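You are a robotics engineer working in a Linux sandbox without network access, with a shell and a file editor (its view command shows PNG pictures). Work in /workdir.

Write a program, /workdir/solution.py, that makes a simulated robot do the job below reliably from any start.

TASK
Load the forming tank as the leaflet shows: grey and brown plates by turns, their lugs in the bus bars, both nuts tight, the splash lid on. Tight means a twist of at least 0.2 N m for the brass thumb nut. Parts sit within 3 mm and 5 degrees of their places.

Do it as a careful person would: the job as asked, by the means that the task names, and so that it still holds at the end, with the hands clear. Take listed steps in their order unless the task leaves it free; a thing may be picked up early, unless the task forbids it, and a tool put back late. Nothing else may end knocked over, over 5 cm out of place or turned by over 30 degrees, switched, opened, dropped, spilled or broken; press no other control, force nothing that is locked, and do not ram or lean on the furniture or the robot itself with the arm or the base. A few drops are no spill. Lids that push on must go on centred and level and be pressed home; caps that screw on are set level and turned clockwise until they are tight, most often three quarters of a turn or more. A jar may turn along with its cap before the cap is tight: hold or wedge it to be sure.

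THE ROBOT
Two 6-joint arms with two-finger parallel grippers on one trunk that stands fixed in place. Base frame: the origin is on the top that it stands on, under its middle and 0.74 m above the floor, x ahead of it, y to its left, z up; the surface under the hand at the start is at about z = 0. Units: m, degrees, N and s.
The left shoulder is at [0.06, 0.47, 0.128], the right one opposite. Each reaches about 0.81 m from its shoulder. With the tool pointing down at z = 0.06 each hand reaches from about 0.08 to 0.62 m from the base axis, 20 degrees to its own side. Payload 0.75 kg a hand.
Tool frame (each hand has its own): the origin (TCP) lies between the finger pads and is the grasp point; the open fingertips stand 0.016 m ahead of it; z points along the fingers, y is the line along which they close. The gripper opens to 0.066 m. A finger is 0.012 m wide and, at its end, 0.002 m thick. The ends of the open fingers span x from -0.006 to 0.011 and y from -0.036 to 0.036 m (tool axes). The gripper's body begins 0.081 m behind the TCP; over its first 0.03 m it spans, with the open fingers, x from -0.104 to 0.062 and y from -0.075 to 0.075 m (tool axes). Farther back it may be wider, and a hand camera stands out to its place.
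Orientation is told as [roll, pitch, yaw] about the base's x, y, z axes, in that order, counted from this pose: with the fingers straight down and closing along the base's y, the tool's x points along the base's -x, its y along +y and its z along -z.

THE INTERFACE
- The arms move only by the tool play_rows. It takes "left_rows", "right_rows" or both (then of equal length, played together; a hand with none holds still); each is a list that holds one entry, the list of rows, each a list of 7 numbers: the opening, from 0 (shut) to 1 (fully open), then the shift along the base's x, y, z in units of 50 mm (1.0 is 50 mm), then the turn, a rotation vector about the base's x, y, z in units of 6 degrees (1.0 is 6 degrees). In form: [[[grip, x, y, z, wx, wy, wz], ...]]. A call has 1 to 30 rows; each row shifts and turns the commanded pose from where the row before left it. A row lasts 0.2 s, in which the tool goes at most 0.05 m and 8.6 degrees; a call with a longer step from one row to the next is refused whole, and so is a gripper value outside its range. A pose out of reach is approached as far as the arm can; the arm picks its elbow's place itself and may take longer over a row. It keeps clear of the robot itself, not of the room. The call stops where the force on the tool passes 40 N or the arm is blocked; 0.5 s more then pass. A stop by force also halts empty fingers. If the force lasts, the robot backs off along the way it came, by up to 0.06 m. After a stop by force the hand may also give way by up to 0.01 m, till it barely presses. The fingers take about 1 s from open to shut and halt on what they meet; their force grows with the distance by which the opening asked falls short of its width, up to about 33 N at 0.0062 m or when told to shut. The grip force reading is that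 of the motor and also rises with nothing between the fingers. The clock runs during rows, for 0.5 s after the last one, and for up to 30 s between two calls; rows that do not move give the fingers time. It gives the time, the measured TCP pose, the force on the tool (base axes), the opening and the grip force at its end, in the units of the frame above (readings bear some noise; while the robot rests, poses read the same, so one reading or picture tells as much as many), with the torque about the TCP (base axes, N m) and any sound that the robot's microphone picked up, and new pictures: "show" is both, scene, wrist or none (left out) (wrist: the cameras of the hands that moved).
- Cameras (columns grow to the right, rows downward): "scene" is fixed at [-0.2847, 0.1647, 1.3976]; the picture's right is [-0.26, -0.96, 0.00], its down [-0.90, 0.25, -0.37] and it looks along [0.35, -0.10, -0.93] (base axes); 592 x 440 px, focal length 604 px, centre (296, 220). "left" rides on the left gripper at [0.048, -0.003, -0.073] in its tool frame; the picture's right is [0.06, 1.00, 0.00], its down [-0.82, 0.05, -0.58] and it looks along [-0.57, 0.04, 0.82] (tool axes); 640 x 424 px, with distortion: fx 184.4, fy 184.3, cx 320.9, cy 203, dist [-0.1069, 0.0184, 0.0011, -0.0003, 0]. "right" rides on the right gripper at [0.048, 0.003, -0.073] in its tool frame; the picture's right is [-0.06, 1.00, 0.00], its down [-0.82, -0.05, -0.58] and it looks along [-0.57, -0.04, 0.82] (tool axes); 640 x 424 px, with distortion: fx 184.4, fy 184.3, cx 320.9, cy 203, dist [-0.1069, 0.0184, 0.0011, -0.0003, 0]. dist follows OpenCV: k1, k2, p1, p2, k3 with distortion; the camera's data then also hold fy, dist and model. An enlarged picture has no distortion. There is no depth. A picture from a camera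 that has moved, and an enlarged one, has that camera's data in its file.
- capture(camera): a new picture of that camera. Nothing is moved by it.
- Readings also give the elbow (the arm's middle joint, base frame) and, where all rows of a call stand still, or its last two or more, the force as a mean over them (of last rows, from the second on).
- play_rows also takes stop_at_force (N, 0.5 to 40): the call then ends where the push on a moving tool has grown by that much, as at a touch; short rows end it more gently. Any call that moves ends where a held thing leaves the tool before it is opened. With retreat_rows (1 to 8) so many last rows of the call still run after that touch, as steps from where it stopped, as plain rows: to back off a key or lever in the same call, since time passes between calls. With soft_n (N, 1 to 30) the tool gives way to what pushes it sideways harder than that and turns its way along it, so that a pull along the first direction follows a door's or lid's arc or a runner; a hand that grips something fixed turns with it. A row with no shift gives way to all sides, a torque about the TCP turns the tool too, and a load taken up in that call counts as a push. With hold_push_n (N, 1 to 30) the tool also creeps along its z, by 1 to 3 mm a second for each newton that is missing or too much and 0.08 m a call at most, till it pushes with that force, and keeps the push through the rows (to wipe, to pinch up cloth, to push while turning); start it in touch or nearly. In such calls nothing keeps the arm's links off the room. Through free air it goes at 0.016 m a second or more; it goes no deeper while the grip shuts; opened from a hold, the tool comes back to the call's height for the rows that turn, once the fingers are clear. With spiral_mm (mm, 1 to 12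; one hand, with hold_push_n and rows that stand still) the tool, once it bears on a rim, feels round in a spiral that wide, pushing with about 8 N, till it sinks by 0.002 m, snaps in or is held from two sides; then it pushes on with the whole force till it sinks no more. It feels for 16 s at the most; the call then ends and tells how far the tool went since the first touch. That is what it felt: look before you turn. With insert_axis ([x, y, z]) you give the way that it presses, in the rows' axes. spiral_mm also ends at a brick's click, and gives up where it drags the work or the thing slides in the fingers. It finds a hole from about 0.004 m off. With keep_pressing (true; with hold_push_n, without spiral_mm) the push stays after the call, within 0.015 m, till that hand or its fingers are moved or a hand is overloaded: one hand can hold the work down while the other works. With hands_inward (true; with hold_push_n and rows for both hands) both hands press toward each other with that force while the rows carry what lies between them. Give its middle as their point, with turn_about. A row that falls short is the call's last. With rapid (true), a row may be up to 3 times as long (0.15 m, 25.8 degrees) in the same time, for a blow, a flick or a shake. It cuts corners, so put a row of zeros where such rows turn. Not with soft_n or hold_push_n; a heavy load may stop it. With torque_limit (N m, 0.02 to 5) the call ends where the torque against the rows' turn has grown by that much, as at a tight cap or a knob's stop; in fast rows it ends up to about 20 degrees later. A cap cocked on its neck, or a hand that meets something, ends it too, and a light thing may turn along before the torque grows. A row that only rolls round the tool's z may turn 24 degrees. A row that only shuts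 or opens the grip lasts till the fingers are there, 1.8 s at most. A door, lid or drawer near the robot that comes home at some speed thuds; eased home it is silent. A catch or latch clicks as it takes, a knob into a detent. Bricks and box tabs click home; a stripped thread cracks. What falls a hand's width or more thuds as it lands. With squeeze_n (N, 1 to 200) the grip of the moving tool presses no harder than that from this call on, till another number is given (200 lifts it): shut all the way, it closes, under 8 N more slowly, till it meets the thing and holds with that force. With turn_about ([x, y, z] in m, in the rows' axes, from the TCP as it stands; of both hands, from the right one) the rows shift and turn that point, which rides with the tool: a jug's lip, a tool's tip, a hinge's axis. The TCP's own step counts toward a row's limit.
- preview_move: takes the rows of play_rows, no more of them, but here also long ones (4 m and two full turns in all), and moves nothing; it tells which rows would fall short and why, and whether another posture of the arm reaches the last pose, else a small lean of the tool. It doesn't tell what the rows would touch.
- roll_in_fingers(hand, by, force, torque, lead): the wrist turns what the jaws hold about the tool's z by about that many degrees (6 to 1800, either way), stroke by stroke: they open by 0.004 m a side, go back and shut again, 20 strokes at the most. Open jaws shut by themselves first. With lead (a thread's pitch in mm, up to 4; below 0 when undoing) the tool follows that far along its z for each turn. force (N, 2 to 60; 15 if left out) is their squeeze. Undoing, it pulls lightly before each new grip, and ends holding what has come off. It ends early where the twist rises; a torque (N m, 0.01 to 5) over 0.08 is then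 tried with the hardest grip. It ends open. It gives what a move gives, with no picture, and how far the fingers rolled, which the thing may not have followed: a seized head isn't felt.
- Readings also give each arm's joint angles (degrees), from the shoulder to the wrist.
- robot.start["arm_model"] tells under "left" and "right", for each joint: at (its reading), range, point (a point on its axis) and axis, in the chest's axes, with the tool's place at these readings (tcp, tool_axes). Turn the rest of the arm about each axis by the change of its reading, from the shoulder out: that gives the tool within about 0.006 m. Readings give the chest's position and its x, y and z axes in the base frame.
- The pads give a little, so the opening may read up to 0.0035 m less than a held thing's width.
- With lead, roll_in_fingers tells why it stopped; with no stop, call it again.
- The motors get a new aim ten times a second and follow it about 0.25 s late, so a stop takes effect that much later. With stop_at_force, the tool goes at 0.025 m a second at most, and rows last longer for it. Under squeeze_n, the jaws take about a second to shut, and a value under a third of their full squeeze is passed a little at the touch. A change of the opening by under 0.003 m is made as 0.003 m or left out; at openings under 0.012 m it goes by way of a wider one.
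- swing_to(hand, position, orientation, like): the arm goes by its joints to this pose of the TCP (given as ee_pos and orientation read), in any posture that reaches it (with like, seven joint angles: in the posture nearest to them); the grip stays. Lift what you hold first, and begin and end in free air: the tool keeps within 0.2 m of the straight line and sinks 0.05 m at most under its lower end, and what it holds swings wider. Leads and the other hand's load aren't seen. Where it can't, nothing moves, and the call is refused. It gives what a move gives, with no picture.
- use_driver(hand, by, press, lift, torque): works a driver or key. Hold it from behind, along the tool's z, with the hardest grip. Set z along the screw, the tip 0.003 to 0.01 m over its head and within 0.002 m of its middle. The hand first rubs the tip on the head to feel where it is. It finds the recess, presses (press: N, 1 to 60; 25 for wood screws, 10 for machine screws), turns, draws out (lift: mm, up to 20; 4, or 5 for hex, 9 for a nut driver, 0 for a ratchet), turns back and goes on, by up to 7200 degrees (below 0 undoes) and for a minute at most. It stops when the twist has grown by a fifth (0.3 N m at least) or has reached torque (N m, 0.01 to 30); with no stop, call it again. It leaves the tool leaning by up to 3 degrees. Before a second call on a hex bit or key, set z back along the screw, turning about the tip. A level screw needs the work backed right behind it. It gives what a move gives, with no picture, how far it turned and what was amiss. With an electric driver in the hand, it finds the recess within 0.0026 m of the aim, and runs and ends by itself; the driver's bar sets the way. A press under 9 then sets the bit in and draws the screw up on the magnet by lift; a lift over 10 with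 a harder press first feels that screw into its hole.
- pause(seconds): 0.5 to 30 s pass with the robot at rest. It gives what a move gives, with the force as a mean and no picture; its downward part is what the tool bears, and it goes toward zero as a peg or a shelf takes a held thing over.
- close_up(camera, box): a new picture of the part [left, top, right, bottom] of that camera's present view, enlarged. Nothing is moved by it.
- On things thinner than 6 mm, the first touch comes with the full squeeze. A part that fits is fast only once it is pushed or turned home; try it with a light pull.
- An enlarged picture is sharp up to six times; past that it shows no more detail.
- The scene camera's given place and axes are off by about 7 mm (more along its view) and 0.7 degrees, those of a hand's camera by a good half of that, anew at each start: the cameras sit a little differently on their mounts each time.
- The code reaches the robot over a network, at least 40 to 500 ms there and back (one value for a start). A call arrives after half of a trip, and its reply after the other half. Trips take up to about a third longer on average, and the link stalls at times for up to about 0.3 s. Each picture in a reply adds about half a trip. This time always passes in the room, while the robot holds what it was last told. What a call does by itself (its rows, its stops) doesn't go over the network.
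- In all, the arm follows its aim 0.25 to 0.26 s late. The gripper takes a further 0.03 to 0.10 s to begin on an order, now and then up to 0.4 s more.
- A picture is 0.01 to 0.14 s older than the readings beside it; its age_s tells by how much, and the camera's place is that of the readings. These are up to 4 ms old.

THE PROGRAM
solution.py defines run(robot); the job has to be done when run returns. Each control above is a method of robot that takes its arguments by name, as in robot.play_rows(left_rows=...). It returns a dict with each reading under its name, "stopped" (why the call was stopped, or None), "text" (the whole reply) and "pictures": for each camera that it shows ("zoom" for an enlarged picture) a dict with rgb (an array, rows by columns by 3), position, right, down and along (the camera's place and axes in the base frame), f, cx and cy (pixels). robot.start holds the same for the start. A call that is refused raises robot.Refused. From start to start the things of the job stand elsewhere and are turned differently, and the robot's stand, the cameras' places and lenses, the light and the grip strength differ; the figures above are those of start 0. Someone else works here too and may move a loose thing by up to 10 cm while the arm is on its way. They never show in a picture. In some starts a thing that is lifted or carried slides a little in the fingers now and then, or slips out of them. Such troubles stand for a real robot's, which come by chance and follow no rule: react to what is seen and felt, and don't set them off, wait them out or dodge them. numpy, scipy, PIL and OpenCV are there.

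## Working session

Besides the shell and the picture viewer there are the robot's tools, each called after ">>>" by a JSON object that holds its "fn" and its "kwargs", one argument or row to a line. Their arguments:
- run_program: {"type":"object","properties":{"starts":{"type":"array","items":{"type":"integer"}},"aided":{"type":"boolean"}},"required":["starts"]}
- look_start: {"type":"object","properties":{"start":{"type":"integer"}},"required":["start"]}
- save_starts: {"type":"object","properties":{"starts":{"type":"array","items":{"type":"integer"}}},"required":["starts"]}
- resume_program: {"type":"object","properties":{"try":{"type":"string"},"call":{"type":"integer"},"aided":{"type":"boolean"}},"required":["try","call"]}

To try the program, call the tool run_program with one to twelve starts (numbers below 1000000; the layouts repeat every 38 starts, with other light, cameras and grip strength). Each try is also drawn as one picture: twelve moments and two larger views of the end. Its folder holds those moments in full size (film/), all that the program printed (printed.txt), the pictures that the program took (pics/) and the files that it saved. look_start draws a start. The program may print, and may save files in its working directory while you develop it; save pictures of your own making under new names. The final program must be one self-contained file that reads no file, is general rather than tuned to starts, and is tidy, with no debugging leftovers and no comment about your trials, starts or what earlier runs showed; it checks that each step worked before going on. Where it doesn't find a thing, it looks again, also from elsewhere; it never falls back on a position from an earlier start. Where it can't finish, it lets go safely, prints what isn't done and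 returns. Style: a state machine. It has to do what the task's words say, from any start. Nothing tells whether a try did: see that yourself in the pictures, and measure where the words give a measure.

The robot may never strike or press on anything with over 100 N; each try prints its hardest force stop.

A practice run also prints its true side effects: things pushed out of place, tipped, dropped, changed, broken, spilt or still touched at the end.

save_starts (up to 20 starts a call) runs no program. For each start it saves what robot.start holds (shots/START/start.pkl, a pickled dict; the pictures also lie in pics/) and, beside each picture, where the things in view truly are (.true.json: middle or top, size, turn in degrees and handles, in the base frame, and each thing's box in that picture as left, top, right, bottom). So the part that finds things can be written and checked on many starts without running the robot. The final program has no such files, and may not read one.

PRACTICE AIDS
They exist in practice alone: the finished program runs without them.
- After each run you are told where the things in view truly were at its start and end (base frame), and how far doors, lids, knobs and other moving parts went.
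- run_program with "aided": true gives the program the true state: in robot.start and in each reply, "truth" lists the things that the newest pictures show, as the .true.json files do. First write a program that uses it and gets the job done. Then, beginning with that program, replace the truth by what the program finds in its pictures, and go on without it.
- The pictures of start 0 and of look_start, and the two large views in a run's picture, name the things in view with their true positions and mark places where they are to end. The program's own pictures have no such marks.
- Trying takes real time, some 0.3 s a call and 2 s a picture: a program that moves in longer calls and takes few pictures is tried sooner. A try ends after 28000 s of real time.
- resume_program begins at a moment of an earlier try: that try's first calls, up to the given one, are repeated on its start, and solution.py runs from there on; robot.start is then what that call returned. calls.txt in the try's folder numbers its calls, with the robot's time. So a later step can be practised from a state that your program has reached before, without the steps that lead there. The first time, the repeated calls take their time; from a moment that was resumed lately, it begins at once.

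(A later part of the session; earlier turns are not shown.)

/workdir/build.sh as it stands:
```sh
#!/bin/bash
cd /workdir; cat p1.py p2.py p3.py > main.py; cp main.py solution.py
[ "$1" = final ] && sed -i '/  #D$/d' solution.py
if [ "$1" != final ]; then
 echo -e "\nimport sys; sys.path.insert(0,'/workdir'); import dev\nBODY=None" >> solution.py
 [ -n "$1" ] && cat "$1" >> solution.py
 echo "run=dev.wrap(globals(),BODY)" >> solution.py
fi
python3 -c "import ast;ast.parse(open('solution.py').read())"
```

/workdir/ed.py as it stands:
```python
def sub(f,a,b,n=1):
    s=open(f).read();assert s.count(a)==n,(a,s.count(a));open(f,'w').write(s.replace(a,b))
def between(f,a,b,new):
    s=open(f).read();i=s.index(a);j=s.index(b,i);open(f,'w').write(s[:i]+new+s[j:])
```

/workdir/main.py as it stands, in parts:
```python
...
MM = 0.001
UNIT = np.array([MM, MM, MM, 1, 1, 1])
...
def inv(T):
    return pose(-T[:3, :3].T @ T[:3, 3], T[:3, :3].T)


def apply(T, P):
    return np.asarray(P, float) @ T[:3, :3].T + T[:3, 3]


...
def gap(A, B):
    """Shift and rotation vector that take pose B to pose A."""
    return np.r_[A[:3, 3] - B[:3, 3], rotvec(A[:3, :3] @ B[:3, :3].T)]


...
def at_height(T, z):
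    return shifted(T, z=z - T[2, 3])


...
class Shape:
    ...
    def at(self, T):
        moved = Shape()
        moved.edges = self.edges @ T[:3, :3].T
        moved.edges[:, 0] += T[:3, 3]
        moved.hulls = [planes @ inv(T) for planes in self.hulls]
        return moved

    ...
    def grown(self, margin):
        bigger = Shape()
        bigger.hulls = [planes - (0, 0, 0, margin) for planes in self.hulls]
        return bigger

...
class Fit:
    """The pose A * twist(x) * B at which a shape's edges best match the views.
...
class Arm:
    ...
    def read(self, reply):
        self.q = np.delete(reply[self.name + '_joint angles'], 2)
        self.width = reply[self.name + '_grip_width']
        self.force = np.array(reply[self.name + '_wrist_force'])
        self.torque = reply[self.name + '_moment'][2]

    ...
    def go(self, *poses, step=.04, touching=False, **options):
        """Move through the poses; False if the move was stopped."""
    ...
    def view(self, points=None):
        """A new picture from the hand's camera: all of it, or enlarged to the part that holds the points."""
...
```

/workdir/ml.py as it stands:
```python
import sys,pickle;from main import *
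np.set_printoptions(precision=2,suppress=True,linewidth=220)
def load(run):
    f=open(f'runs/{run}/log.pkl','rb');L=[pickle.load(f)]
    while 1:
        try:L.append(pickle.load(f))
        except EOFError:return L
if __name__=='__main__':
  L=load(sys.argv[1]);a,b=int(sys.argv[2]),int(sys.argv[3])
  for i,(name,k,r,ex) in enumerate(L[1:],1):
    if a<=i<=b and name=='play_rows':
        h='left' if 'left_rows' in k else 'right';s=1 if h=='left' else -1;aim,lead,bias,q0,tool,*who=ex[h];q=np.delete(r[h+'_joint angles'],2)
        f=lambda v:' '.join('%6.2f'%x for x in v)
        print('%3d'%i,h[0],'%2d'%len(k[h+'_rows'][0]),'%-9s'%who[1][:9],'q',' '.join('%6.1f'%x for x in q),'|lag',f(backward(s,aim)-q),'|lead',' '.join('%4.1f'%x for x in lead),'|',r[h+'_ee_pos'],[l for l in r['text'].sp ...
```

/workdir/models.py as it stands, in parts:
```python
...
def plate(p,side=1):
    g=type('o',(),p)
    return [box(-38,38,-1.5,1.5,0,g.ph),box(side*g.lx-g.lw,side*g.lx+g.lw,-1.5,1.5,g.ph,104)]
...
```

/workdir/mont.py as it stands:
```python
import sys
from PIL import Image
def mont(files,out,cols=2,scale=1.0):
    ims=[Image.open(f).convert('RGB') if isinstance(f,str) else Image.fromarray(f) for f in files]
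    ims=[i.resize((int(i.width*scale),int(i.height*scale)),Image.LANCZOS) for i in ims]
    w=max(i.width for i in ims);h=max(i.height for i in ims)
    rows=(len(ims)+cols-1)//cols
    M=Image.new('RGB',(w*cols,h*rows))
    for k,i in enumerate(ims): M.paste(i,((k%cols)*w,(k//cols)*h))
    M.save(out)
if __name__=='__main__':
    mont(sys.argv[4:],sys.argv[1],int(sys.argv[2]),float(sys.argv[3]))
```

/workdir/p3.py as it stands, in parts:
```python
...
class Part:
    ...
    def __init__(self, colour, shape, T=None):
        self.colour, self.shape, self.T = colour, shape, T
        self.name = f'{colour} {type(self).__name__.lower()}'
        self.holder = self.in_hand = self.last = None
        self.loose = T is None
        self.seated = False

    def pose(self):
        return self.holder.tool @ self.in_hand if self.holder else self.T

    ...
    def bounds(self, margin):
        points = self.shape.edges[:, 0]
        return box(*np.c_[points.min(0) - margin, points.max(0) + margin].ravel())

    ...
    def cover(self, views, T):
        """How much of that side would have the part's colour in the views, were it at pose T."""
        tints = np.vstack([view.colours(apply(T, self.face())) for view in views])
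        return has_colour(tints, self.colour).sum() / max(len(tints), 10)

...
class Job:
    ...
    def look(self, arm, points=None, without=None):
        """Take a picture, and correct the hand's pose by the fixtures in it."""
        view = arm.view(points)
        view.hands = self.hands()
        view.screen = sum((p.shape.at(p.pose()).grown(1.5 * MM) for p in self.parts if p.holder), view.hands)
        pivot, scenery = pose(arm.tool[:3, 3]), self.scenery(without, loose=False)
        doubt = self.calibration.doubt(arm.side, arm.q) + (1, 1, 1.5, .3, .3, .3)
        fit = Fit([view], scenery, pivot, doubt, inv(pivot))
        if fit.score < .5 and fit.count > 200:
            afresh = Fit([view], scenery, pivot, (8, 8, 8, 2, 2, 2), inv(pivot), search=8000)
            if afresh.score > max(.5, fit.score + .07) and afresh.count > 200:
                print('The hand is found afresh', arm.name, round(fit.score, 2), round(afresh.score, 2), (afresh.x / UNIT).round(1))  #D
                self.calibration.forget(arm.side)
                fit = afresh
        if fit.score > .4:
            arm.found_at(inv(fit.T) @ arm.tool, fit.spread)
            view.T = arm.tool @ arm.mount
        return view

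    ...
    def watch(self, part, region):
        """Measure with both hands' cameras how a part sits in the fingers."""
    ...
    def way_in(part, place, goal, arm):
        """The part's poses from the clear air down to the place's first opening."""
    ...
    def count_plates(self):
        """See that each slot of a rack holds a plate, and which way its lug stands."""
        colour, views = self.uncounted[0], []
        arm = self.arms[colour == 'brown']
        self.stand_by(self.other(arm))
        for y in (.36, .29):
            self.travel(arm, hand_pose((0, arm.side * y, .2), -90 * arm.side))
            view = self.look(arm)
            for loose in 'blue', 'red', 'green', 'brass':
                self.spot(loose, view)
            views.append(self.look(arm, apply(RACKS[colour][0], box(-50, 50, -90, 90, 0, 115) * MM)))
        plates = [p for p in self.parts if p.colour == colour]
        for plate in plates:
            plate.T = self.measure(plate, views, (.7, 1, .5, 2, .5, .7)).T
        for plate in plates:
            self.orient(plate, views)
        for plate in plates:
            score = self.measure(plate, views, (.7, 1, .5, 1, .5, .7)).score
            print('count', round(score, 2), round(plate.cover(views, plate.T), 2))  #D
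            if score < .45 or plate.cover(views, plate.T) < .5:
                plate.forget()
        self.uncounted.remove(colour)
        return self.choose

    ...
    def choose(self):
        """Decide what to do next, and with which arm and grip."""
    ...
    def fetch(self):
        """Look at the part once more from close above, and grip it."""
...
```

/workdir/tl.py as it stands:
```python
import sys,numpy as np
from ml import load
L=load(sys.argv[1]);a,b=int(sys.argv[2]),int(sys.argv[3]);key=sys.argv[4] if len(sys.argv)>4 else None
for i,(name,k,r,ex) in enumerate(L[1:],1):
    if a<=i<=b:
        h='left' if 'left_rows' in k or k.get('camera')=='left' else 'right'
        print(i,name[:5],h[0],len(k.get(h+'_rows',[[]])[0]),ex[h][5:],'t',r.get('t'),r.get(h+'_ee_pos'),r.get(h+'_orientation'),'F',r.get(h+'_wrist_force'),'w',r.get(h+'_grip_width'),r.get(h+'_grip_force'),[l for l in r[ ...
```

```bash
cd /workdir; python3 tl.py 023_start52 275 285 "red bus" | cut -c1-170; grep -B3 "missed by" runs/023_start52/log.txt;  python3 tl.py 023_start68 415 423 "brass" | cut -c1-190; grep -B2 "do not get down" runs/023_start68/log.txt
```

```text
275 play_ r 13 ('go', 'travel') t 500.6 [0.153, -0.2007, 0.2188] [0.9, 1.8, 86.8] F [3.0, 5.0, 2.2] w 0.0656 0.0 [] 
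276 captu r 0 ('look', 'search') t None None None F None w None None [] [([0.109, -0.139, 0.008], 108.0, 0)]
277 play_ r 8 ('go', 'travel') t 504.0 [0.1155, -0.1486, 0.0695] [1.6, -8.4, 105.1] F [-0.6, 1.3, 3.8] w 0.0396 0.0 [] 
278 captu r 0 ('look', 'fetch') t None None None F None w None None [] [([0.109, -0.139, 0.008], 108.0, 0)]
279 play_ r 4 ('go', 'settle') t 506.3 [0.116, -0.1488, 0.0411] [1.8, -8.5, 104.6] F [0.1, 1.0, 2.3] w 0.0396 0.0 [] 
280 play_ r 3 ('go', 'fetch') t 507.7 [0.1162, -0.1496, 0.0223] [1.6, -8.7, 104.5] F [0.6, 0.6, 2.7] w 0.0396 0.1 [] 
281 play_ r 2 ('grip', 'fetch') t 509.4 [0.1154, -0.1503, 0.0216] [1.8, -8.7, 104.4] F [-0.1, 2.1, 1.7] w 0.0 23.6 [] 
282 play_ r 2 ('grip', 'recover') t 510.9 [0.1154, -0.1501, 0.0214] [1.8, -8.8, 104.4] F [0.0, -0.1, 2.3] w 0.0279 0.1 [] 
283 play_ r 12 ('go', 'travel') t 514.1 [0.3126, -0.2622, 0.2013] [1.3, 0.2, 86.8] F [-3.0, -3.1, -2.6] w 0.0279 0.0 [] 
284 play_ r 2 ('grip', 'stand_by') t 515.6 [0.3129, -0.2621, 0.2012] [1.5, 0.4, 86.8] F [-3.2, -2.6, -1.5] w 0.066 0.0 [] 
285 play_ r 7 ('go', 'travel') t 517.8 [0.1134, -0.1488, 0.2208] [0.6, 1.5, 87.4] F [-1.5, -5.5, -2.9] w 0.066 0.0 [] 
[276 501s] MOVE right red bar -> red bar 2.0 [ 90. -10.   0.] 0 40
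[278 504s] confirm 0.9 1.0 0 [-1.1 -0.7  0.3 -0.   0.1 -0.1]
[281 509s] grip 0.0 [-0.  -1.4 -0.6 -0.2  0.1 -0.2]
[281 509s] Trouble: the red bar was missed by the fingers
415 play_ r 7 ('go', 'settle') t 714.8 [0.1727, -0.3722, 0.0575] [0.6, -34.2, 164.0] F [0.1, -0.2, 2.9] w 0.0439 0.0 ["right hand out of reach, approached as far as the arm can: row 5 (row 5
416 play_ r 3 ('go', 'settle') t 715.7 [0.1725, -0.3723, 0.0574] [0.7, -34.2, 164.0] F [0.8, 0.5, 2.9] w 0.0439 0.1 ["right hand out of reach, approached as far as the arm can: row 1 (row 1:
417 play_ r 3 ('go', 'settle') t 716.6 [0.1724, -0.3723, 0.0573] [0.7, -34.2, 164.0] F [0.6, 0.7, 2.7] w 0.0439 0.1 ["right hand out of reach, approached as far as the arm can: row 1 (row 1:
418 play_ r 3 ('go', 'settle') t 717.5 [0.1723, -0.3723, 0.0572] [0.7, -34.2, 164.0] F [1.3, 0.6, 2.8] w 0.0439 0.1 ["right hand out of reach, approached as far as the arm can: row 1 (row 1:
419 play_ r 4 ('go', 'fetch') t 718.4 [0.1722, -0.3724, 0.0572] [0.7, -34.2, 164.0] F [0.3, 0.7, 2.6] w 0.0439 0.1 ["right hand out of reach, approached as far as the arm can: row 1 (row 1: 
420 play_ r 16 ('go', 'travel') t 722.3 [0.2585, -0.3094, 0.2005] [0.9, -0.5, 89.2] F [-3.0, -2.7, -3.4] w 0.0439 0.0 [] 
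421 play_ r 2 ('grip', 'stand_by') t 724.2 [0.2586, -0.3094, 0.2004] [0.9, -0.5, 89.2] F [2.0, 1.8, 1.1] w 0.0659 0.0 [] 
422 play_ r 28 ('go', 'travel') t 730.5 [0.1663, -0.3678, 0.1007] [-1.0, -40.0, -75.4] F [-0.2, 0.6, 3.2] w 0.0439 0.1 ["right hand out of reach, approached as far as the arm can: row 27 (ro
423 captu r 0 ('look', 'fetch') t None None None F None w None None [] [([0.166, -0.371, 0.008], -64.0, 0), ([0.287, 0.071, 0.126], -85.0, 0)]
[410 701s] MOVE right brass nut -> nut on the red bar 40.3 [ 60. -33.  -0.] 120 44
[414 712s] confirm 0.91 1.0 0 [ 1.2 -3.  -0.9  0.  -0.   0. ]
[419 718s] Trouble: the fingers do not get down to the brass nut
```

```bash
cd /workdir; python3 tl.py 023_start54 24 33 "negative" | cut -c1-230; python3 tl.py 023_start51 19 27 "negative" | cut -c1-230; grep -A2 MOVE runs/023_start51/log.txt | head -3; ls runs/023_start51 runs/023_start51/film; python3 - <<'E'
from ml import load
L=load('023_start54');print(L[30][2]['text'][-600:] if 0 else [l for l in L[31][2]['text'].split('\n') if not l.startswith(('left_','right_','chest','t:','truth'))])
E
```

```text
24 play_ l 16 ('go', 'travel') t 67.7 [0.3233, 0.1144, 0.1471] [3.6, -34.3, -7.2] F [0.3, -0.6, 2.9] w 0.0145 0.2 [] 
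25 close l 0 ('look', 'fetch') t None None None F None w None None [] []
26 play_ l 4 ('go', 'settle') t 69.9 [0.3258, 0.1122, 0.1177] [6.8, -33.3, -9.1] F [-0.3, 1.0, 2.1] w 0.0145 0.0 [] 
27 play_ l 3 ('go', 'fetch') t 71.3 [0.3258, 0.1109, 0.0979] [6.9, -33.3, -9.1] F [-0.3, -0.1, 2.7] w 0.0145 0.1 [] 
28 play_ l 2 ('go', 'settle') t 72.4 [0.3253, 0.1105, 0.095] [6.8, -33.3, -9.7] F [0.0, -1.8, 2.6] w 0.0145 0.1 [] 
29 play_ l 2 ('grip', 'fetch') t 73.7 [0.3243, 0.1102, 0.094] [7.0, -33.4, -9.7] F [0.7, 0.5, 2.9] w 0.0017 27.1 [] 
30 play_ l 4 ('go', 'carry') t 75.2 [0.324, 0.1112, 0.1403] [7.1, -33.7, -8.9] F [0.4, -0.4, -4.4] w 0.0017 27.6 [] 
31 play_ l 13 ('go', 'travel') t 78.6 [0.3329, -0.0104, 0.2136] [4.7, -36.5, -4.3] F [5.2, -8.1, 13.6] w 0.0055 27.2 [] 
32 play_ l 2 ('grip', 'recover') t 79.7 [0.324, -0.0139, 0.2076] [4.7, -35.3, -4.8] F [0.7, -0.4, 1.2] w 0.0088 0.0 [] 
33 play_ l 15 ('go', 'travel') t 83.5 [0.3116, 0.2161, 0.1758] [4.9, 9.0, -94.8] F [3.8, -4.8, 0.1] w 0.0088 0.0 [] 
19 close l 0 ('look', 'fetch') t None None None F None w None None [] []
20 play_ l 4 ('go', 'settle') t 59.5 [0.2679, 0.3555, 0.1077] [-1.3, -18.5, 0.4] F [0.3, -0.2, 3.6] w 0.0143 0.0 [] 
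21 play_ l 3 ('go', 'fetch') t 60.9 [0.2674, 0.357, 0.0866] [-1.1, -18.7, 0.1] F [1.0, -0.4, 2.4] w 0.0143 0.2 [] 
22 play_ l 2 ('go', 'settle') t 62.1 [0.2677, 0.3569, 0.0835] [-1.2, -18.8, 0.0] F [0.5, -1.7, 3.2] w 0.0143 0.0 [] 
23 play_ l 2 ('grip', 'fetch') t 63.5 [0.2674, 0.3574, 0.0829] [-1.1, -18.7, 0.2] F [-1.1, 0.8, 5.5] w 0.0015 32.9 [] 
24 play_ l 4 ('go', 'carry') t 65.2 [0.2673, 0.3583, 0.1255] [-1.2, -18.5, -0.4] F [0.3, -0.7, -6.1] w 0.002 32.6 [] 
25 play_ l 19 ('go', 'travel') t 69.7 [0.2817, -0.0168, 0.2062] [0.2, -17.2, -1.8] F [-0.6, 1.1, 0.4] w 0.0 23.9 [] 
26 play_ l 2 ('grip', 'recover') t 71.1 [0.2818, -0.017, 0.2062] [0.1, -17.2, -1.8] F [1.7, -6.4, 2.5] w 0.008 0.0 [] 
27 play_ l 14 ('go', 'travel') t 74.7 [0.2584, 0.3151, 0.2125] [-2.5, -3.3, -90.7] F [3.9, -3.3, 1.0] w 0.008 0.1 [] 
[17 36s] MOVE left grey plate -> grey plate in slot 9 14.8 [  0. -20.   0.] 0 14
[23 64s] grip 0.0015 [-0.5  0.8 -1.8 -0.   0.  -0.1]
[25 70s] Trouble: the grey plate has slipped from the fingers
runs/023_start51:
calls.txt
ck
film
film.png
fits
fits.txt
log.pkl
log.txt
pics
printed.txt
solution.py

runs/023_start51/film:
00_0s.png
01_22s.png
02_38s.png
03_62s.png
04_75s.png
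05_87s.png
06_108s.png
07_134s.png
08_158s.png
09_181s.png
10_215s.png
11_238s.png
["left joints allow a turn about the tool's z of: [240.0, -100.0]"]
```

```bash
cd /workdir; python3 mont.py v/a.png 2 1.2 runs/023_start51/film/04_75s.png runs/023_start54/film/0[45]*.png runs/023_start54/fits/0025.jpg; python3 - <<'E'
from ml import load
for r,a in(('023_start54',(30,31,32)),('023_start51',(24,25,26))):
    L=load(r)
    for n in a: print(n,L[n][2].get('sound'),L[n][2]['stopped'],[(t['centre'],t['yaw'],t.get('tilt')) for t in L[n][2].get('truth') or [] if 'negative' in t['name']][:0],[k for k in L[n][2] if not k.startswith(('left','right'))] if n==a[0] else '')
E
grep -h "pl.*tilt" /dev/null; cat sl2.py | head -30
```

```text
30 None None [] ['stopped', 'text', 't', 'chest position', 'chest axes', 'truth', 'pictures']
31 None None [] 
32 None None [] 
24 None None [] ['stopped', 'text', 't', 'chest position', 'chest axes', 'truth', 'pictures']
25 None stopped in row 16 (left hand): the held thing left the tool; the commanded pose is now the measured one [] 
26 None None [] 
import sys,glob,numpy as np
from ml import load
for pat in sys.argv[1:]:
  for d in sorted(glob.glob(f'runs/{pat}_*')):
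    if 'left the tool' not in open(d+'/printed.txt').read(): continue
    L=load(d[5:])
    for i,(name,k,r,ex) in enumerate(L[1:],1):
        if r.get('stopped') and 'left the tool' in r['stopped']:
            h='left' if 'left_rows' in k else 'right';p=np.array(r[h+'_ee_pos'])
            prev=next(x[2] for x in L[i-1:0:-1] if x[0]=='play_rows');w=prev[h+'_grip_width']
            key='plate' if w<.004 else 'nut' if w>.02 else ''
            print(d[5:],i,key,p)
            seen=set()
            for j in range(i,min(i+14,len(L))):
                for t in L[j][2].get('truth') or []:
                    if key in t['name'] and np.linalg.norm(np.array(t['centre'][:2])-p[:2])<(.015 if key=='plate' else .2):
                        s=str((t['name'],t['centre'],t['yaw'],t.get('tilt')))
                        if s not in seen: print('   ',j,s);seen.add(s)
```

View /workdir/v/a.png

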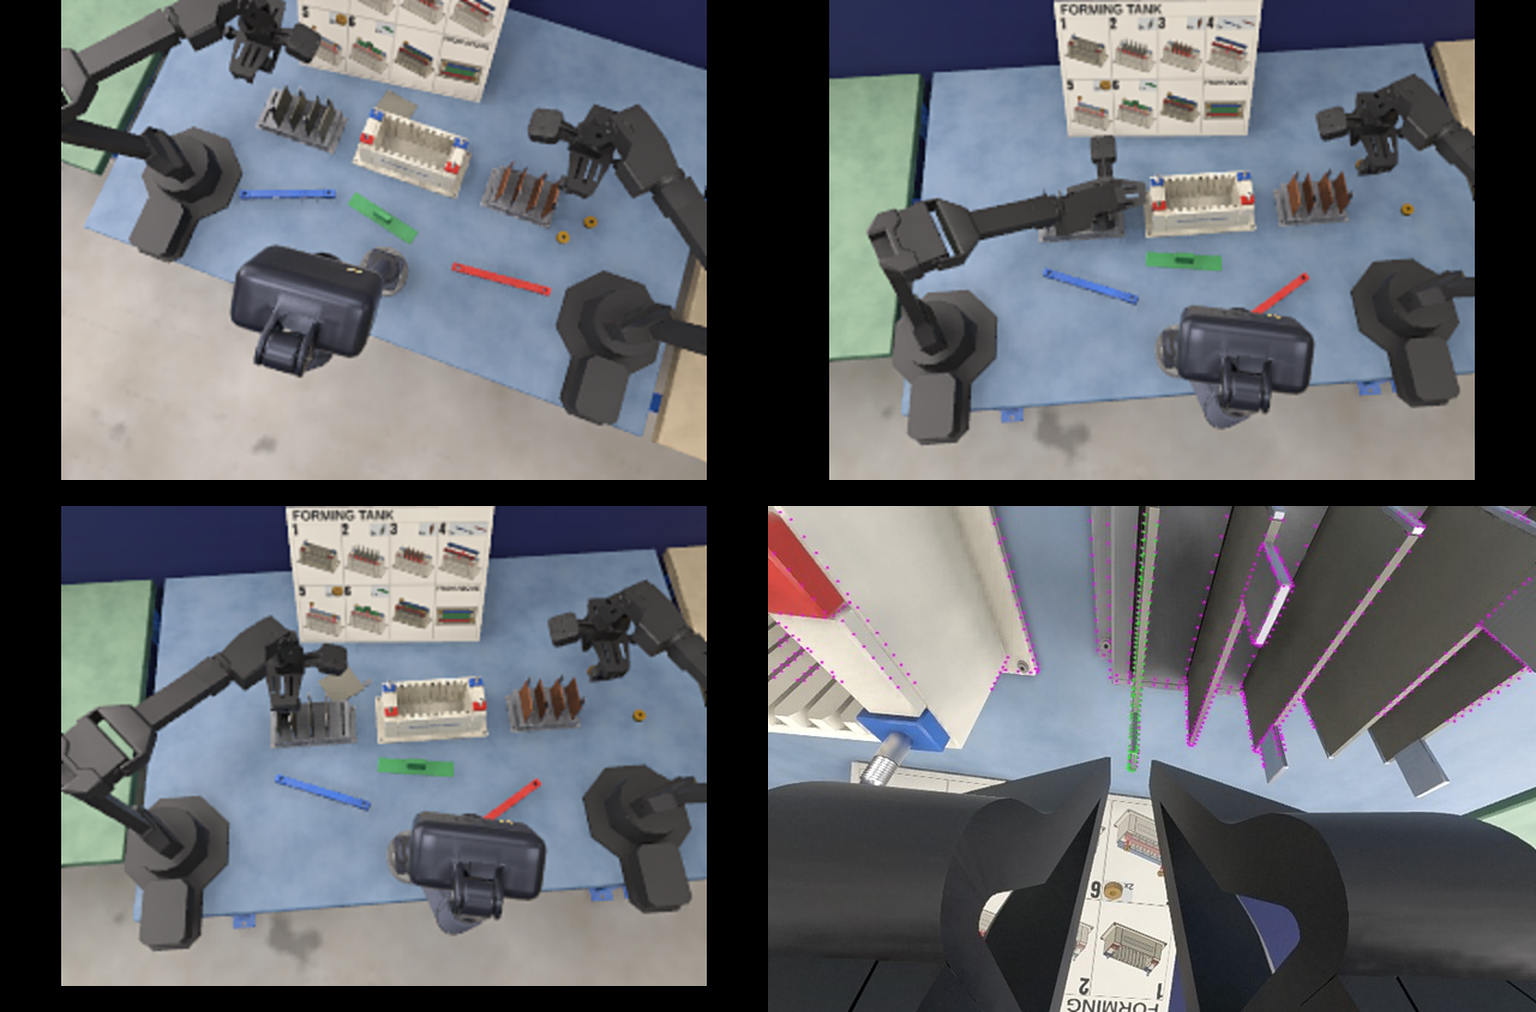

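```bash
cd /workdir; python3 - <<'E'
import glob,re,numpy as np
np.set_printoptions(precision=1,suppress=True,linewidth=200)
first,later=[],[]
for f in sorted(glob.glob('runs/02[023]_*/log.txt')):
    seen=set();arm=None;out=[]
    for l in open(f):
        if 'MOVE ' in l: w=l.split();arm=w[3] if w[5]=='plate' else None
        if '] miss' in l and arm:
            v=np.array([float(x) for x in re.findall(r'-?\d+\.?\d*',l.split('miss')[1])]);v[2]-=5
            (later if arm in seen else first).append(v)
            if abs(v[:3]).max()>8: print(f[5:-8],arm,arm in seen,v)
            seen.add(arm);arm=None
for v in first,later: v=np.array(v);print(len(v),v.mean(0),v.std(0))
E
awk '$1<=25' runs/023_start54/fits.txt | grep -v "lug_ev\|measure\|spot" | cut -c1-200;echo; awk '$1<=25' runs/023_start51/fits.txt | grep -v "lug_ev\|measure\|spot" | cut -c1-200
```

```text
020_start16 right True [ 0.5  4.  10.6  1.5  0.3 -0.7]
020_start30 left False [ 1.  -1.2 -9.   1.3  0.8 -0.2]
022_start35 left False [-8.9 -1.7  1.5  0.3 -0.9  1.3]
023_start56 left False [-13.9  -2.7  -8.    1.4  -2.8   0.2]
59 [-1.  -0.8 -0.7  0.6 -0.2 -0.1] [3.  1.5 3.2 0.7 0.7 0.6]
239 [ 0.3 -0.2 -0.4  0.6 -0.3 -0.2] [2.3 1.6 2.3 0.7 0.7 0.5]
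4 find_tank<run [3] [0.96] [104] x [ 8.38 -1.19 -5.27  0.07 -0.01  0.  ] sig [3.5 3.5 3.5 0.3 0.3 0.3] left [0.16 0.17 0.52 0.24 0.27 0.21] 0.5s
4 find_tank<run [3] [0.28] [689] x [  7.91   8.44  -5.74   5.76 -11.46   9.71] sig [ 6. 10. 15.  4.  4.  3.] left [0.45 0.42 0.64 0.27 0.45 0.12] 6.5s
8 find_tank<run [7] [0.92] [105] x [ 0.04  0.03 -0.11  0.04  0.03  0.03] sig [3.5 3.5 3.5 0.3 0.3 0.3] left [0.16 0.17 0.54 0.24 0.27 0.21] 0.3s
8 find_tank<run [7] [0.64] [660] x [  8.71  -4.52 -15.     5.36  -6.     2.7 ] sig [ 6. 10. 15.  4.  4.  3.] left [0.43 0.37 0.62 0.17 0.36 0.09] 4.4s
8 find_tank<run [8] [0.96] [101] x [ 1.53 -3.49 -6.94 -0.07 -0.02  0.09] sig [3.5 3.5 3.5 0.3 0.3 0.3] left [0.18 0.18 0.55 0.24 0.27 0.24] 0.1s
8 find_tank<run [8] [0.64] [933] x [ 2.07  0.82 -2.39 -0.49  0.51 -0.51] sig [ 6. 10. 15.  4.  4.  3.] left [0.32 0.31 0.42 0.11 0.32 0.07] 4.3s
8 find_tank<run [7, 8] [0.91 0.83] [87, 72] x [ 69.16 -47.29   0.33   0.01  -0.31  -3.96] sig [80.  40.   2.   0.5  0.5 10. ] left [0.85 1.56 0.65 0.48 0.31 0.66] 8.4s
12 look<count_plates [12] [0.56] [513] x [ 5.55  0.09 -0.62 -0.21 -0.04  0.11] sig [7.81 4.12 3.7  0.73 0.85 0.73] left [1.3  0.44 0.95 0.15 0.45 0.13] 1.4s
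13 look<count_plates [13] [0.54] [583] x [ 0.5  -3.66  2.47  0.25  0.29  0.25] sig [2.66 2.1  2.73 0.57 0.66 0.57] left [0.48 0.29 0.34 0.12 0.18 0.08] 1.5s
15 look<count_plates [15] [0.58] [657] x [ 1.12  1.85  2.44  0.39 -0.22 -0.52] sig [1.84 1.79 2.34 0.52 0.57 0.52] left [0.91 0.34 0.59 0.12 0.32 0.11] 1.9s
16 look<count_plates [16] [0.56] [609] x [ 0.01 -1.92 -0.58  0.51 -0.04  0.06] sig [1.74 1.68 2.23 0.49 0.53 0.49] left [0.61 0.29 0.28 0.11 0.23 0.1 ] 1.1s
19 look<count_plates [19] [0.59] [475] x [-0.84  1.32 -1.84  0.9  -0.15 -0.43] sig [6.27 5.86 4.37 0.75 0.71 0.7 ] left [1.28 0.53 1.11 0.16 0.43 0.13] 1.1s
20 look<count_plates [20] [0.61] [493] x [ 0.19 -0.11 -2.92  0.77  0.43 -0.05] sig [2.58 2.18 2.76 0.58 0.61 0.57] left [0.51 0.34 0.41 0.13 0.19 0.08] 1.3s
22 look<count_plates [22] [0.58] [630] x [ 0.89 -1.18  1.46 -0.22 -0.11 -0.  ] sig [1.88 1.75 2.35 0.52 0.55 0.52] left [0.92 0.33 0.75 0.14 0.32 0.11] 1.6s
23 look<count_plates [23] [0.59] [538] x [-0.23 -0.7  -0.75  0.37  0.19 -0.02] sig [1.77 1.65 2.24 0.49 0.52 0.49] left [0.58 0.25 0.32 0.1  0.22 0.1 ] 1.2s
25 look<fetch [25] [0.68] [577] x [ 1.56  0.89 -2.4  -0.06  0.7   0.41] sig [1.91 1.9  2.44 0.59 0.48 0.53] left [0.16 0.12 0.14 0.07 0.15 0.04] 0.9s

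4 find_tank<run [3] [0.98] [98] x [-3.61 -1.61 -0.96  0.06  0.03 -0.04] sig [3.5 3.5 3.5 0.3 0.3 0.3] left [0.21 0.19 0.61 0.24 0.28 0.24] 0.6s
4 find_tank<run [3] [0.6] [1056] x [ 0.1  -0.51  5.36 -2.16  2.85 -0.17] sig [ 6. 10. 15.  4.  4.  3.] left [0.2  0.24 0.32 0.09 0.21 0.06] 18.5s
4 find_tank<run [4] [0.97] [102] x [ 2.56 -3.12 -3.68 -0.14 -0.09  0.24] sig [3.5 3.5 3.5 0.3 0.3 0.3] left [0.18 0.18 0.56 0.24 0.27 0.23] 0.9s
4 find_tank<run [4] [0.71] [947] x [-0.12 -8.31 16.57  3.92  2.44  0.36] sig [ 6. 10. 15.  4.  4.  3.] left [0.16 0.24 0.29 0.11 0.21 0.07] 16.0s
4 find_tank<run [3, 4] [0.91 0.66] [67, 91] x [121.1    4.27   4.04   0.17  -0.22   6.96] sig [80.  40.   2.   0.5  0.5 10. ] left [0.92 0.86 0.75 0.48 0.26 0.34] 5.0s
7 look<count_plates [7] [0.54] [504] x [-0.26  2.2  -1.37  0.1  -0.25 -0.54] sig [9.29 3.28 5.18 0.69 0.72 0.69] left [1.27 0.48 1.02 0.17 0.44 0.14] 1.7s
8 look<count_plates [8] [0.53] [592] x [ 0.2  -4.34  4.73  0.92 -0.01  0.15] sig [2.7  2.03 2.92 0.57 0.62 0.57] left [0.48 0.29 0.34 0.12 0.18 0.08] 1.3s
10 look<count_plates [10] [0.54] [662] x [-0.49  2.95 -0.7  -0.43  0.06 -0.16] sig [1.84 1.79 2.33 0.52 0.54 0.51] left [0.91 0.36 0.69 0.14 0.32 0.11] 1.8s
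11 look<count_plates [11] [0.49] [631] x [ 0.24  0.43 -1.72 -0.3  -0.3  -0.21] sig [1.74 1.67 2.22 0.49 0.52 0.49] left [0.64 0.27 0.29 0.1  0.23 0.09] 1.7s
11 look<count_plates [11] [0.54] [602] x [-0.33 -6.94  1.7   2.25  0.    0.24] sig [8. 8. 8. 2. 2. 2.] left [0.72 0.29 0.28 0.12 0.27 0.1 ] 5.2s
13 look<count_plates [13] [0.61] [476] x [ 2.38 -1.19  3.09  0.27  0.13 -0.46] sig [3.2  2.26 4.83 0.69 0.72 0.7 ] left [1.19 0.51 1.15 0.16 0.4  0.12] 2.5s
14 look<count_plates [14] [0.56] [512] x [ 0.86 -0.44 -5.07  1.04  0.42  0.11] sig [2.32 1.87 2.99 0.56 0.62 0.57] left [0.48 0.34 0.41 0.13 0.19 0.08] 1.8s
16 look<count_plates [16] [0.59] [634] x [-0.01 -0.98  0.2  -0.12 -0.05  0.05] sig [1.81 1.76 2.32 0.52 0.55 0.52] left [0.91 0.33 0.74 0.14 0.32 0.11] 2.4s
17 look<count_plates [17] [0.58] [549] x [-0.59 -1.19 -1.22  0.56 -0.1   0.12] sig [1.72 1.66 2.22 0.49 0.52 0.49] left [0.58 0.26 0.33 0.1  0.22 0.1 ] 1.7s
19 look<fetch [19] [0.59] [711] x [ 0.89 -4.34  2.65  0.24 -0.03  0.04] sig [1.83 1.65 2.36 0.51 0.49 0.49] left [0.19 0.12 0.2  0.1  0.12 0.07] 0.4s
```

```bash
cd /workdir; python3 - <<'E'
import cv2
a=cv2.imread('runs/023_start51/fits/0011.jpg');b=cv2.imread('runs/023_start51/fits/0008.jpg');print(a.shape)
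import numpy as np
from ml import load
L=load('023_start51');r=cv2.imdecode(L[11][2]['pictures']['zoom']['rgb'],1)[...,::-1];r=((r/255.)**.75*255).astype('uint8')
cv2.imwrite('v/a.png',cv2.resize(np.hstack([b,r]),None,fx=1.3,fy=1.3))
E
```

```text
(422, 640, 3)
```

View /workdir/v/a.png

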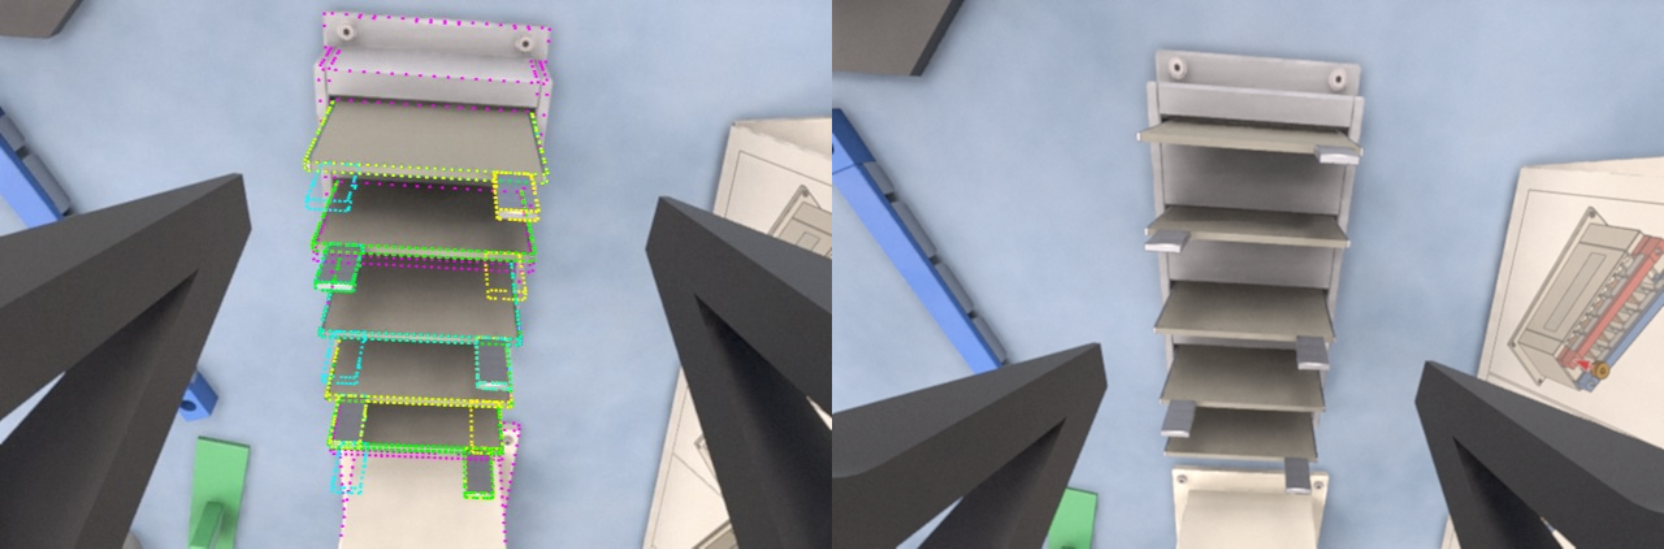

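```bash
cd /workdir; cat cloud.py; python3 - <<'E'
from ed import *
f='p3.py'
sub(f,"        self.loose = T is None\n        self.seated = False\n","        self.loose, self.seated = True, False\n")
sub(f,"""        view.screen = sum((p.shape.at(p.pose()).grown(1.5 * MM) for p in self.parts if p.holder), view.hands)
""","""        unsure = [p for p in self.parts if p.holder or p.loose and p.T is not None]
        view.screen = sum((p.shape.at(p.pose()).grown((1.5 if p.holder else 4) * MM) for p in unsure), view.hands)
""")
sub(f,"""            if score < .45 or plate.cover(views, plate.T) < .5:
""","""            plate.loose = False
            if score < .45 or plate.cover(views, plate.T) < .5:
""")
E
./build.sh
cat > ev1.py <<'E'
import sys,glob,cv2,numpy as np,cloud,main,dev
from main import *
from ml import load
G=vars(main);msgs=[];main.print=lambda *a:msgs.append(a)
class Fake:
    def __init__(s,L,n): s.L,s.n=L,n
    def play_rows(s,**k):
        while s.L[s.n+1][0]=='play_rows': s.n+=1
        r=s.L[s.n][2]
        if s.L[s.n][0]!='play_rows': r=next(x[2] for x in s.L[s.n:0:-1] if x[0]=='play_rows')
        for a in job.arms: a.read(r)
        return r
    def pic(s,**k):
        s.play_rows();s.n+=1;r=s.L[s.n][2]
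        return {'pictures':{k:{**v,'rgb':cv2.imdecode(v['rgb'],1)} for k,v in r['pictures'].items()}}
    capture=close_up=pic
for run in sys.argv[1:]:
    L=load(run);ck=sorted(glob.glob(f'runs/{run}/ck/*count_plates.pkl'))[0];job=cloud.load(G,ck);R=job.robot=Fake(L,int(ck.split('/')[-1][:4]));msgs.clear()
    for a in job.arms: a.robot=R
    for p in job.parts: p.loose=True
    sc=[];fi=Fit.__init__
    def f(s,*a,**k):
        fi(s,*a,**k)
        if sys._getframe(1).f_code.co_name=='look': sc.append(s.score)
    Fit.__init__=f
    job.count_plates();job.count_plates();out=[];done=set()
    while len(done)<1:
        R.play_rows();name,k,r,ex=L[R.n+1];arm=job.arms[k['camera']=='right'];who=ex[arm.name][6]
        if who not in('fetch','watch'): break
        before=arm.tool;true=L[R.n+2][3][arm.name][4]
        if who=='watch':
            out.append(f'{arm.name[0]} new {(gap(before,true)/UNIT).round(1)} old {(gap(ex[arm.name][4],true)/UNIT).round(1)}');done.add(1)
        else: job.look(arm);out.append(f'fetch {(gap(before,arm.tool)/UNIT)[:3].round(1)}')
    Fit.__init__=fi
    print(run,np.round(sc,2)[[1,3,5,7,-1]],*out,[m[:2] for m in msgs if 'afresh' in str(m[0])],min(m[1] for m in msgs if m[0]=='count'),flush=True)
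E
A=($(ls -d runs/023_* | cut -c6-) 022_start35); (python3 ev1.py ${A[@]:0:7} > /tmp/a.txt 2>&1 & python3 ev1.py ${A[@]:7} > /tmp/b.txt 2>&1; wait); cat /tmp/a.txt /tmp/b.txt | cut -c5-
```

```text
import pickle,types
def dump(o,G,path):
    class P(pickle.Pickler):
        def persistent_id(s,x):
            if isinstance(x,type) and G.get(x.__name__) is x and x.__module__ not in('builtins',) and not x.__module__.startswith(('scipy','numpy')): return x.__name__
            if isinstance(x,types.MethodType): return 'None'
    with open(path,'wb') as f: P(f).dump(o)
def load(G,path):
    class U(pickle.Unpickler):
        def persistent_load(s,n): return G.get(n)
    return U(open(path,'rb')).load()
eback (most recent call last):
le "/workdir/ev1.py", line 33, in <module>
else: job.look(arm);out.append(f'fetch {(gap(before,arm.tool)/UNIT)[:3].round(1)}')
      ~~~~~~~~^^^^^
le "/workdir/main.py", line 871, in look
view = arm.view(points)
le "/workdir/main.py", line 686, in view
view = View(self.robot.capture(camera=self.name)['pictures'][self.name])
            ~~~~~~~~~~~~~~~~~~~~~~~~~~~~~~~~~~~~~~~~~~~~~~~~^^^^^^^^^^^
rror: 'left'
eback (most recent call last):
le "/workdir/ev1.py", line 33, in <module>
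else: job.look(arm);out.append(f'fetch {(gap(before,arm.tool)/UNIT)[:3].round(1)}')
      ~~~~~~~~^^^^^
le "/workdir/main.py", line 871, in look
view = arm.view(points)
le "/workdir/main.py", line 686, in view
view = View(self.robot.capture(camera=self.name)['pictures'][self.name])
            ~~~~~~~~~~~~~~~~~~~~~~~~~~~~~~~~~~~~~~~~~~~~~~~~^^^^^^^^^^^
rror: 'left'
```

```bash
cd /workdir; sed -i 's/else: job.look(arm);/else: job.look(arm,arm.tool[:3,3]+box(0,.01,0,.01,0,.01));/' ev1.py; A=($(ls -d runs/023_* | cut -c6-) 022_start35); (python3 ev1.py ${A[@]:0:7} > /tmp/a.txt 2>&1 & python3 ev1.py ${A[@]:7} > /tmp/b.txt 2>&1; wait); cat /tmp/a.txt /tmp/b.txt | cut -c5-
```

```text
start39 [0.67 0.84 0.66 0.66 0.63] fetch [ 0.3  1.6 -1.8] l new [-0.1 -0.9  2.9 -0.5  0.  -0.5] old [-3.6  1.6  1.3 -0.3 -0.4 -0.4] [] 0.6
start43 [0.65 0.8  0.65 0.68 0.61] fetch [ 0.4  0.4 -2.8] l new [-1.3  1.   2.5 -0.7 -0.3 -0.4] old [ 0.7  1.6  0.6 -0.3 -0.1 -0.7] [] 0.56
start47 [0.63 0.79 0.65 0.67 0.71] fetch [ 0.4 -0.2  0.1] l new [-0.8  0.1  1.8 -0.1  0.5 -0.1] old [-2.7  2.5  0.5 -0.6  0.8 -0.6] [] 0.64
start48 [0.67 0.81 0.63 0.64 0.66] fetch [ 0.2 -0.6  1.4] l new [-2.3 -0.1  3.   0.1 -0.   0. ] old [-1.6 -0.2  2.   0.1  0.3  0.3] [] 0.7
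start51 [0.6  0.82 0.67 0.68 0.65] fetch [ 1.3 -1.2  0.6] [] 0.58
start52 [0.67 0.8  0.66 0.68 0.58] fetch [-0.4  0.8 -1.7] l new [ 2.6  0.4  3.  -0.3  0.  -0.2] old [ 5.2  2.3  3.5 -1.1  0.3 -0.9] [] 0.55
start54 [0.63 0.8  0.66 0.67 0.67] fetch [ 1.9  0.1 -1.3] [] 0.73
start56 [0.67 0.87 0.71 0.67 0.62] fetch [ 0.3 -0.4 -0.1] l new [ 2.2  1.   1.4 -0.4 -0.  -0.2] old [13.8  2.5  3.7 -1.2  0.2 -1. ] [] 0.57
start58 [0.64 0.83 0.72 0.67 0.67] fetch [1.1 0.5 0.5] l new [-1.  -0.1 -0.4  0.1  0.5 -0.4] old [ 3.9  1.3  1.4 -0.3 -0.5 -0.4] [] 0.72
start61 [0.66 0.84 0.62 0.69 0.59] fetch [ 0.  -0.1 -0.4] l new [ 1.5  1.4  0.7 -1.3  0.4 -0.3] old [-0.3  3.2  0.2 -1.1  0.2 -0. ] [] 0.62
start68 [0.68 0.83 0.68 0.66 0.61] fetch [-0.1 -0.4 -1.9] l new [ 1.1  1.9  3.6 -1.2  0.2 -0.2] old [-0.2  4.   0.1 -1.2  0.1  0. ] [] 0.58
start74 [0.66 0.85 0.58 0.56 0.61] fetch [-0.  -0.9  0.6] l new [ 0.2  1.7  3.  -0.9  0.9 -0.1] old [-0.5  3.1  1.8 -0.8  0.5  0.3] [] 0.58
start35 [0.57 0.83 0.69 0.69 0.71] fetch [ 2.  -0.3  0.6] l new [ 1.   0.7  0.5 -0.1  0.1 -0. ] old [10.   2.5 -3.  -0.2  1.4 -1.2] [] 0.67
```

```bash
cd /workdir; python3 - <<'E'
s=open('ev1.py').read()
s=s.replace("        if who not in('fetch','watch'): break\n","""        if who not in('fetch','watch'):
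            n=25 if '51' in run else 31
            for m in (n-1,n):
                arm=job.arms[0];arm.read(L[m][2]);old=L[m+1][3]['left'][4];print(m,'old',(old[:3,3]/MM).round(),'new-old',(gap(arm.tool,old)/UNIT).round(1))
            T=L[n-1][3]['left'][0]
            for row in L[n-1][1]['left_rows'][0]+L[n][1]['left_rows'][0]: pass
            print(np.cumsum(np.array(L[n][1]['left_rows'][0])[:,1:4]*50,0).round().T+(L[n][3]['left'][4][:3,3]/MM).round()[:,None]*0)
            break
""")
open('ev2.py','w').write(s)
E
python3 ev2.py 023_start51 023_start54 | cut -c1-200
```

```text
24 old [  9. 331. 127.] new-old [-0.1 -2.3 -0.2  0.2 -0.5 -0. ]
25 old [ 15. -47. 206.] new-old [ 0.9 -2.6  1.3  0.1 -0.5  0. ]
[[  -1.   -2.   -2.   -2.    0.    1.    2.    4.    5.    7.    8.    8.    9.   10.   11.   12.   12.   11.   11.]
 [   2.    2.    2.    2.  -35.  -72. -109. -146. -184. -221. -259. -259. -291. -323. -356. -388. -388. -386. -386.]
 [  32.   64.   96.   96.   94.   94.   94.   95.   95.   96.   97.   97.   92.   87.   82.   77.   77.   67.   67.]]
023_start51 [0.6  0.82 0.67 0.68 0.65] fetch [ 1.3 -1.2  0.6] [] 0.58
30 old [  7. 194. 133.] new-old [ 0.6  0.3 -1.3 -0.3  0.5  0.1]
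31 old [ 21.  69. 208.] new-old [ 1.4 -1.4  0.1 -0.3  0.4 -0. ]
[[  -1.   -2.   -2.   -2.   -1.   -1.   -1.   -2.   -2.   -2.   -2.   -2.   -2.]
 [   2.    4.    7.    7.  -27.  -59.  -90. -120. -120. -121. -121. -122. -122.]
 [  33.   65.   97.   97.   88.   88.   88.   88.   88.   74.   74.   54.   54.]]
023_start54 [0.63 0.8  0.66 0.67 0.67] fetch [ 1.9  0.1 -1.3] [] 0.73
```

```bash
cd /workdir; ls runs/023_start54/ck runs/023_start51/ck | grep choose | head; cat > b9.py <<'E'
import builtins
CK='/workdir/runs/023_start54/ck/0023_choose.pkl'
def BODY(job):
    job.choose();job.fetch();m=job.move;arm,part=m.arm,m.part
    def see(tag):
        t0,h0=arm.tool,part.in_hand;job.watch(part,apply(part.pose(),part.bounds(25*MM)))
        builtins.print(tag,'tool moved',(gap(arm.tool,t0)/UNIT).round(1),'in hand',(gap(part.in_hand,h0)/UNIT).round(1),'pose',(part.pose()[:3,3]/MM).round(),arm.width)
    arm.go(at_height(part.pose(),.05)@inv(part.in_hand),step=.015,touching=True)
    arm.go(at_height(part.pose(),.16)@inv(part.in_hand));see('up')
    way=job.way_in(part,m.place,m.goal,arm)
    arm.go(at_height(way[0],.16)@inv(part.in_hand));see('gate')
    arm.go(way[1]@inv(part.in_hand));see('over')
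    arm.go(way[2]@inv(part.in_hand));see('near')
E
./build.sh b9.py
```

```text
0004_choose.pkl
0011_choose.pkl
0017_choose.pkl
0028_choose.pkl
0038_choose.pkl
0048_choose.pkl
0056_choose.pkl
0066_choose.pkl
0076_choose.pkl
0084_choose.pkl
```

>>> {"fn": "resume_program", "kwargs": {
  "try": "023_start54",
  "call": 23,
  "aided": true
}}

```text
start 54: the program ran to its end; ended at 83 s after 19 calls; force stops 0; side effects: ft neg is still touched; picture: runs/024_start54/film.png
truly, at the start (base frame, m): small negative plate middle [0.305, 0.256, 0.058], turned -90.0 degrees; small negative plate middle [0.305, 0.225, 0.058], turned 90.0 degrees; small negative plate middle [0.305, 0.188, 0.058], turned -90.0 degrees; small negative plate middle [0.305, 0.154, 0.058], turned 90.0 degrees; small negative plate middle [0.305, 0.123, 0.058], turned -90.0 degrees; small positive plate middle [0.305, -0.271, 0.058], turned -90.0 degrees; small positive plate middle [0.305, -0.302, 0.058], turned 90.0 degrees; small positive plate middle [0.305, -0.339, 0.058], turned -90.0 degrees; small positive plate middle [0.305, -0.373, 0.058], turned 90.0 degrees; red bus bar middle [0.087, -0.193, 0.008], turned -59.0 degrees; blue bus bar middle [0.151, 0.174, 0.008], turned 68.0 degrees; splash lid middle [0.194, -0.027, 0.02], turned -98.0 degrees; brass thumb nut middle [0.275, -0.528, 0.008], turned 37.0 degrees; brass thumb nut middle [0.393, -0.452, 0.008], turned 138.0 degrees
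truly, at the end (base frame, m): small negative plate middle [0.305, 0.256, 0.058], turned -90.0 degrees; small negative plate middle [0.305, 0.225, 0.058], turned 90.0 degrees; small negative plate middle [0.305, 0.188, 0.058], turned -90.0 degrees; small negative plate middle [0.305, 0.154, 0.058], turned 90.0 degrees; small negative plate middle [0.311, -0.006, 0.154], turned -90.0 degrees; small positive plate middle [0.305, -0.271, 0.058], turned -90.0 degrees; small positive plate middle [0.305, -0.302, 0.058], turned 90.0 degrees; small positive plate middle [0.305, -0.339, 0.058], turned -90.0 degrees; small positive plate middle [0.305, -0.373, 0.058], turned 90.0 degrees; red bus bar middle [0.087, -0.193, 0.008], turned -59.0 degrees; blue bus bar middle [0.151, 0.174, 0.008], turned 68.0 degrees; splash lid middle [0.194, -0.027, 0.02], turned -98.0 degrees; brass thumb nut middle [0.275, -0.528, 0.008], turned 37.0 degrees; brass thumb nut middle [0.393, -0.452, 0.008], turned 138.0 degrees; tank leaflet middle [0.605, -0.001, 0.133], turned -94.0 degrees
[10 71s] SLID 3.5 0.29 0.36 [  5.1  -0.5 -14.1  -0.3 -18.2   0.2]
[10 71s] SLID 10 0.36 0.41 [  2.6  -0.4 -21.    0.  -13.8   0.2]
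up tool moved [-0.1  0.1  0.3  0.5  0.4  0.2] in hand [ -6.8  -0.4  30.2  -0.1 -13.8  -0.2] pose [ 13. 195. 138.] 0.0017
[13 75s] SLID 3.5 0.54 0.8 [-7.7 -0.4 -7.9  1.   4.6  0.3]
gate tool moved [-0.1 -0.7 -3.2  0.5  0.6  0.5] in hand [16.1  1.5  1.9 -1.   4.6  0.1] pose [-23.  83. 144.] 0.0017
over tool moved [ 0.8 -1.1 -0.4  0.2  0.2  0. ] in hand [ 0.5 -0.3  1.5  0.8 -0.4  0.7] pose [  1.  66. 116.] 0.0017
near tool moved [ 0.7  0.1  1.8 -0.2 -0.1 -0.1] in hand [-0.1 -0.8 -0.5  0.1  0.  -0.8] pose [  1.  64. 102.] 0.0017
real 57 s, in calls 38 s, cpu 20 s, calls 19, cal [311.41 -76.26   0.12  -2.53  -1.03   0.63   7.99  -1.34   1.16   0.11  -0.12  -0.7   -1.4    0.09   2.14]
```

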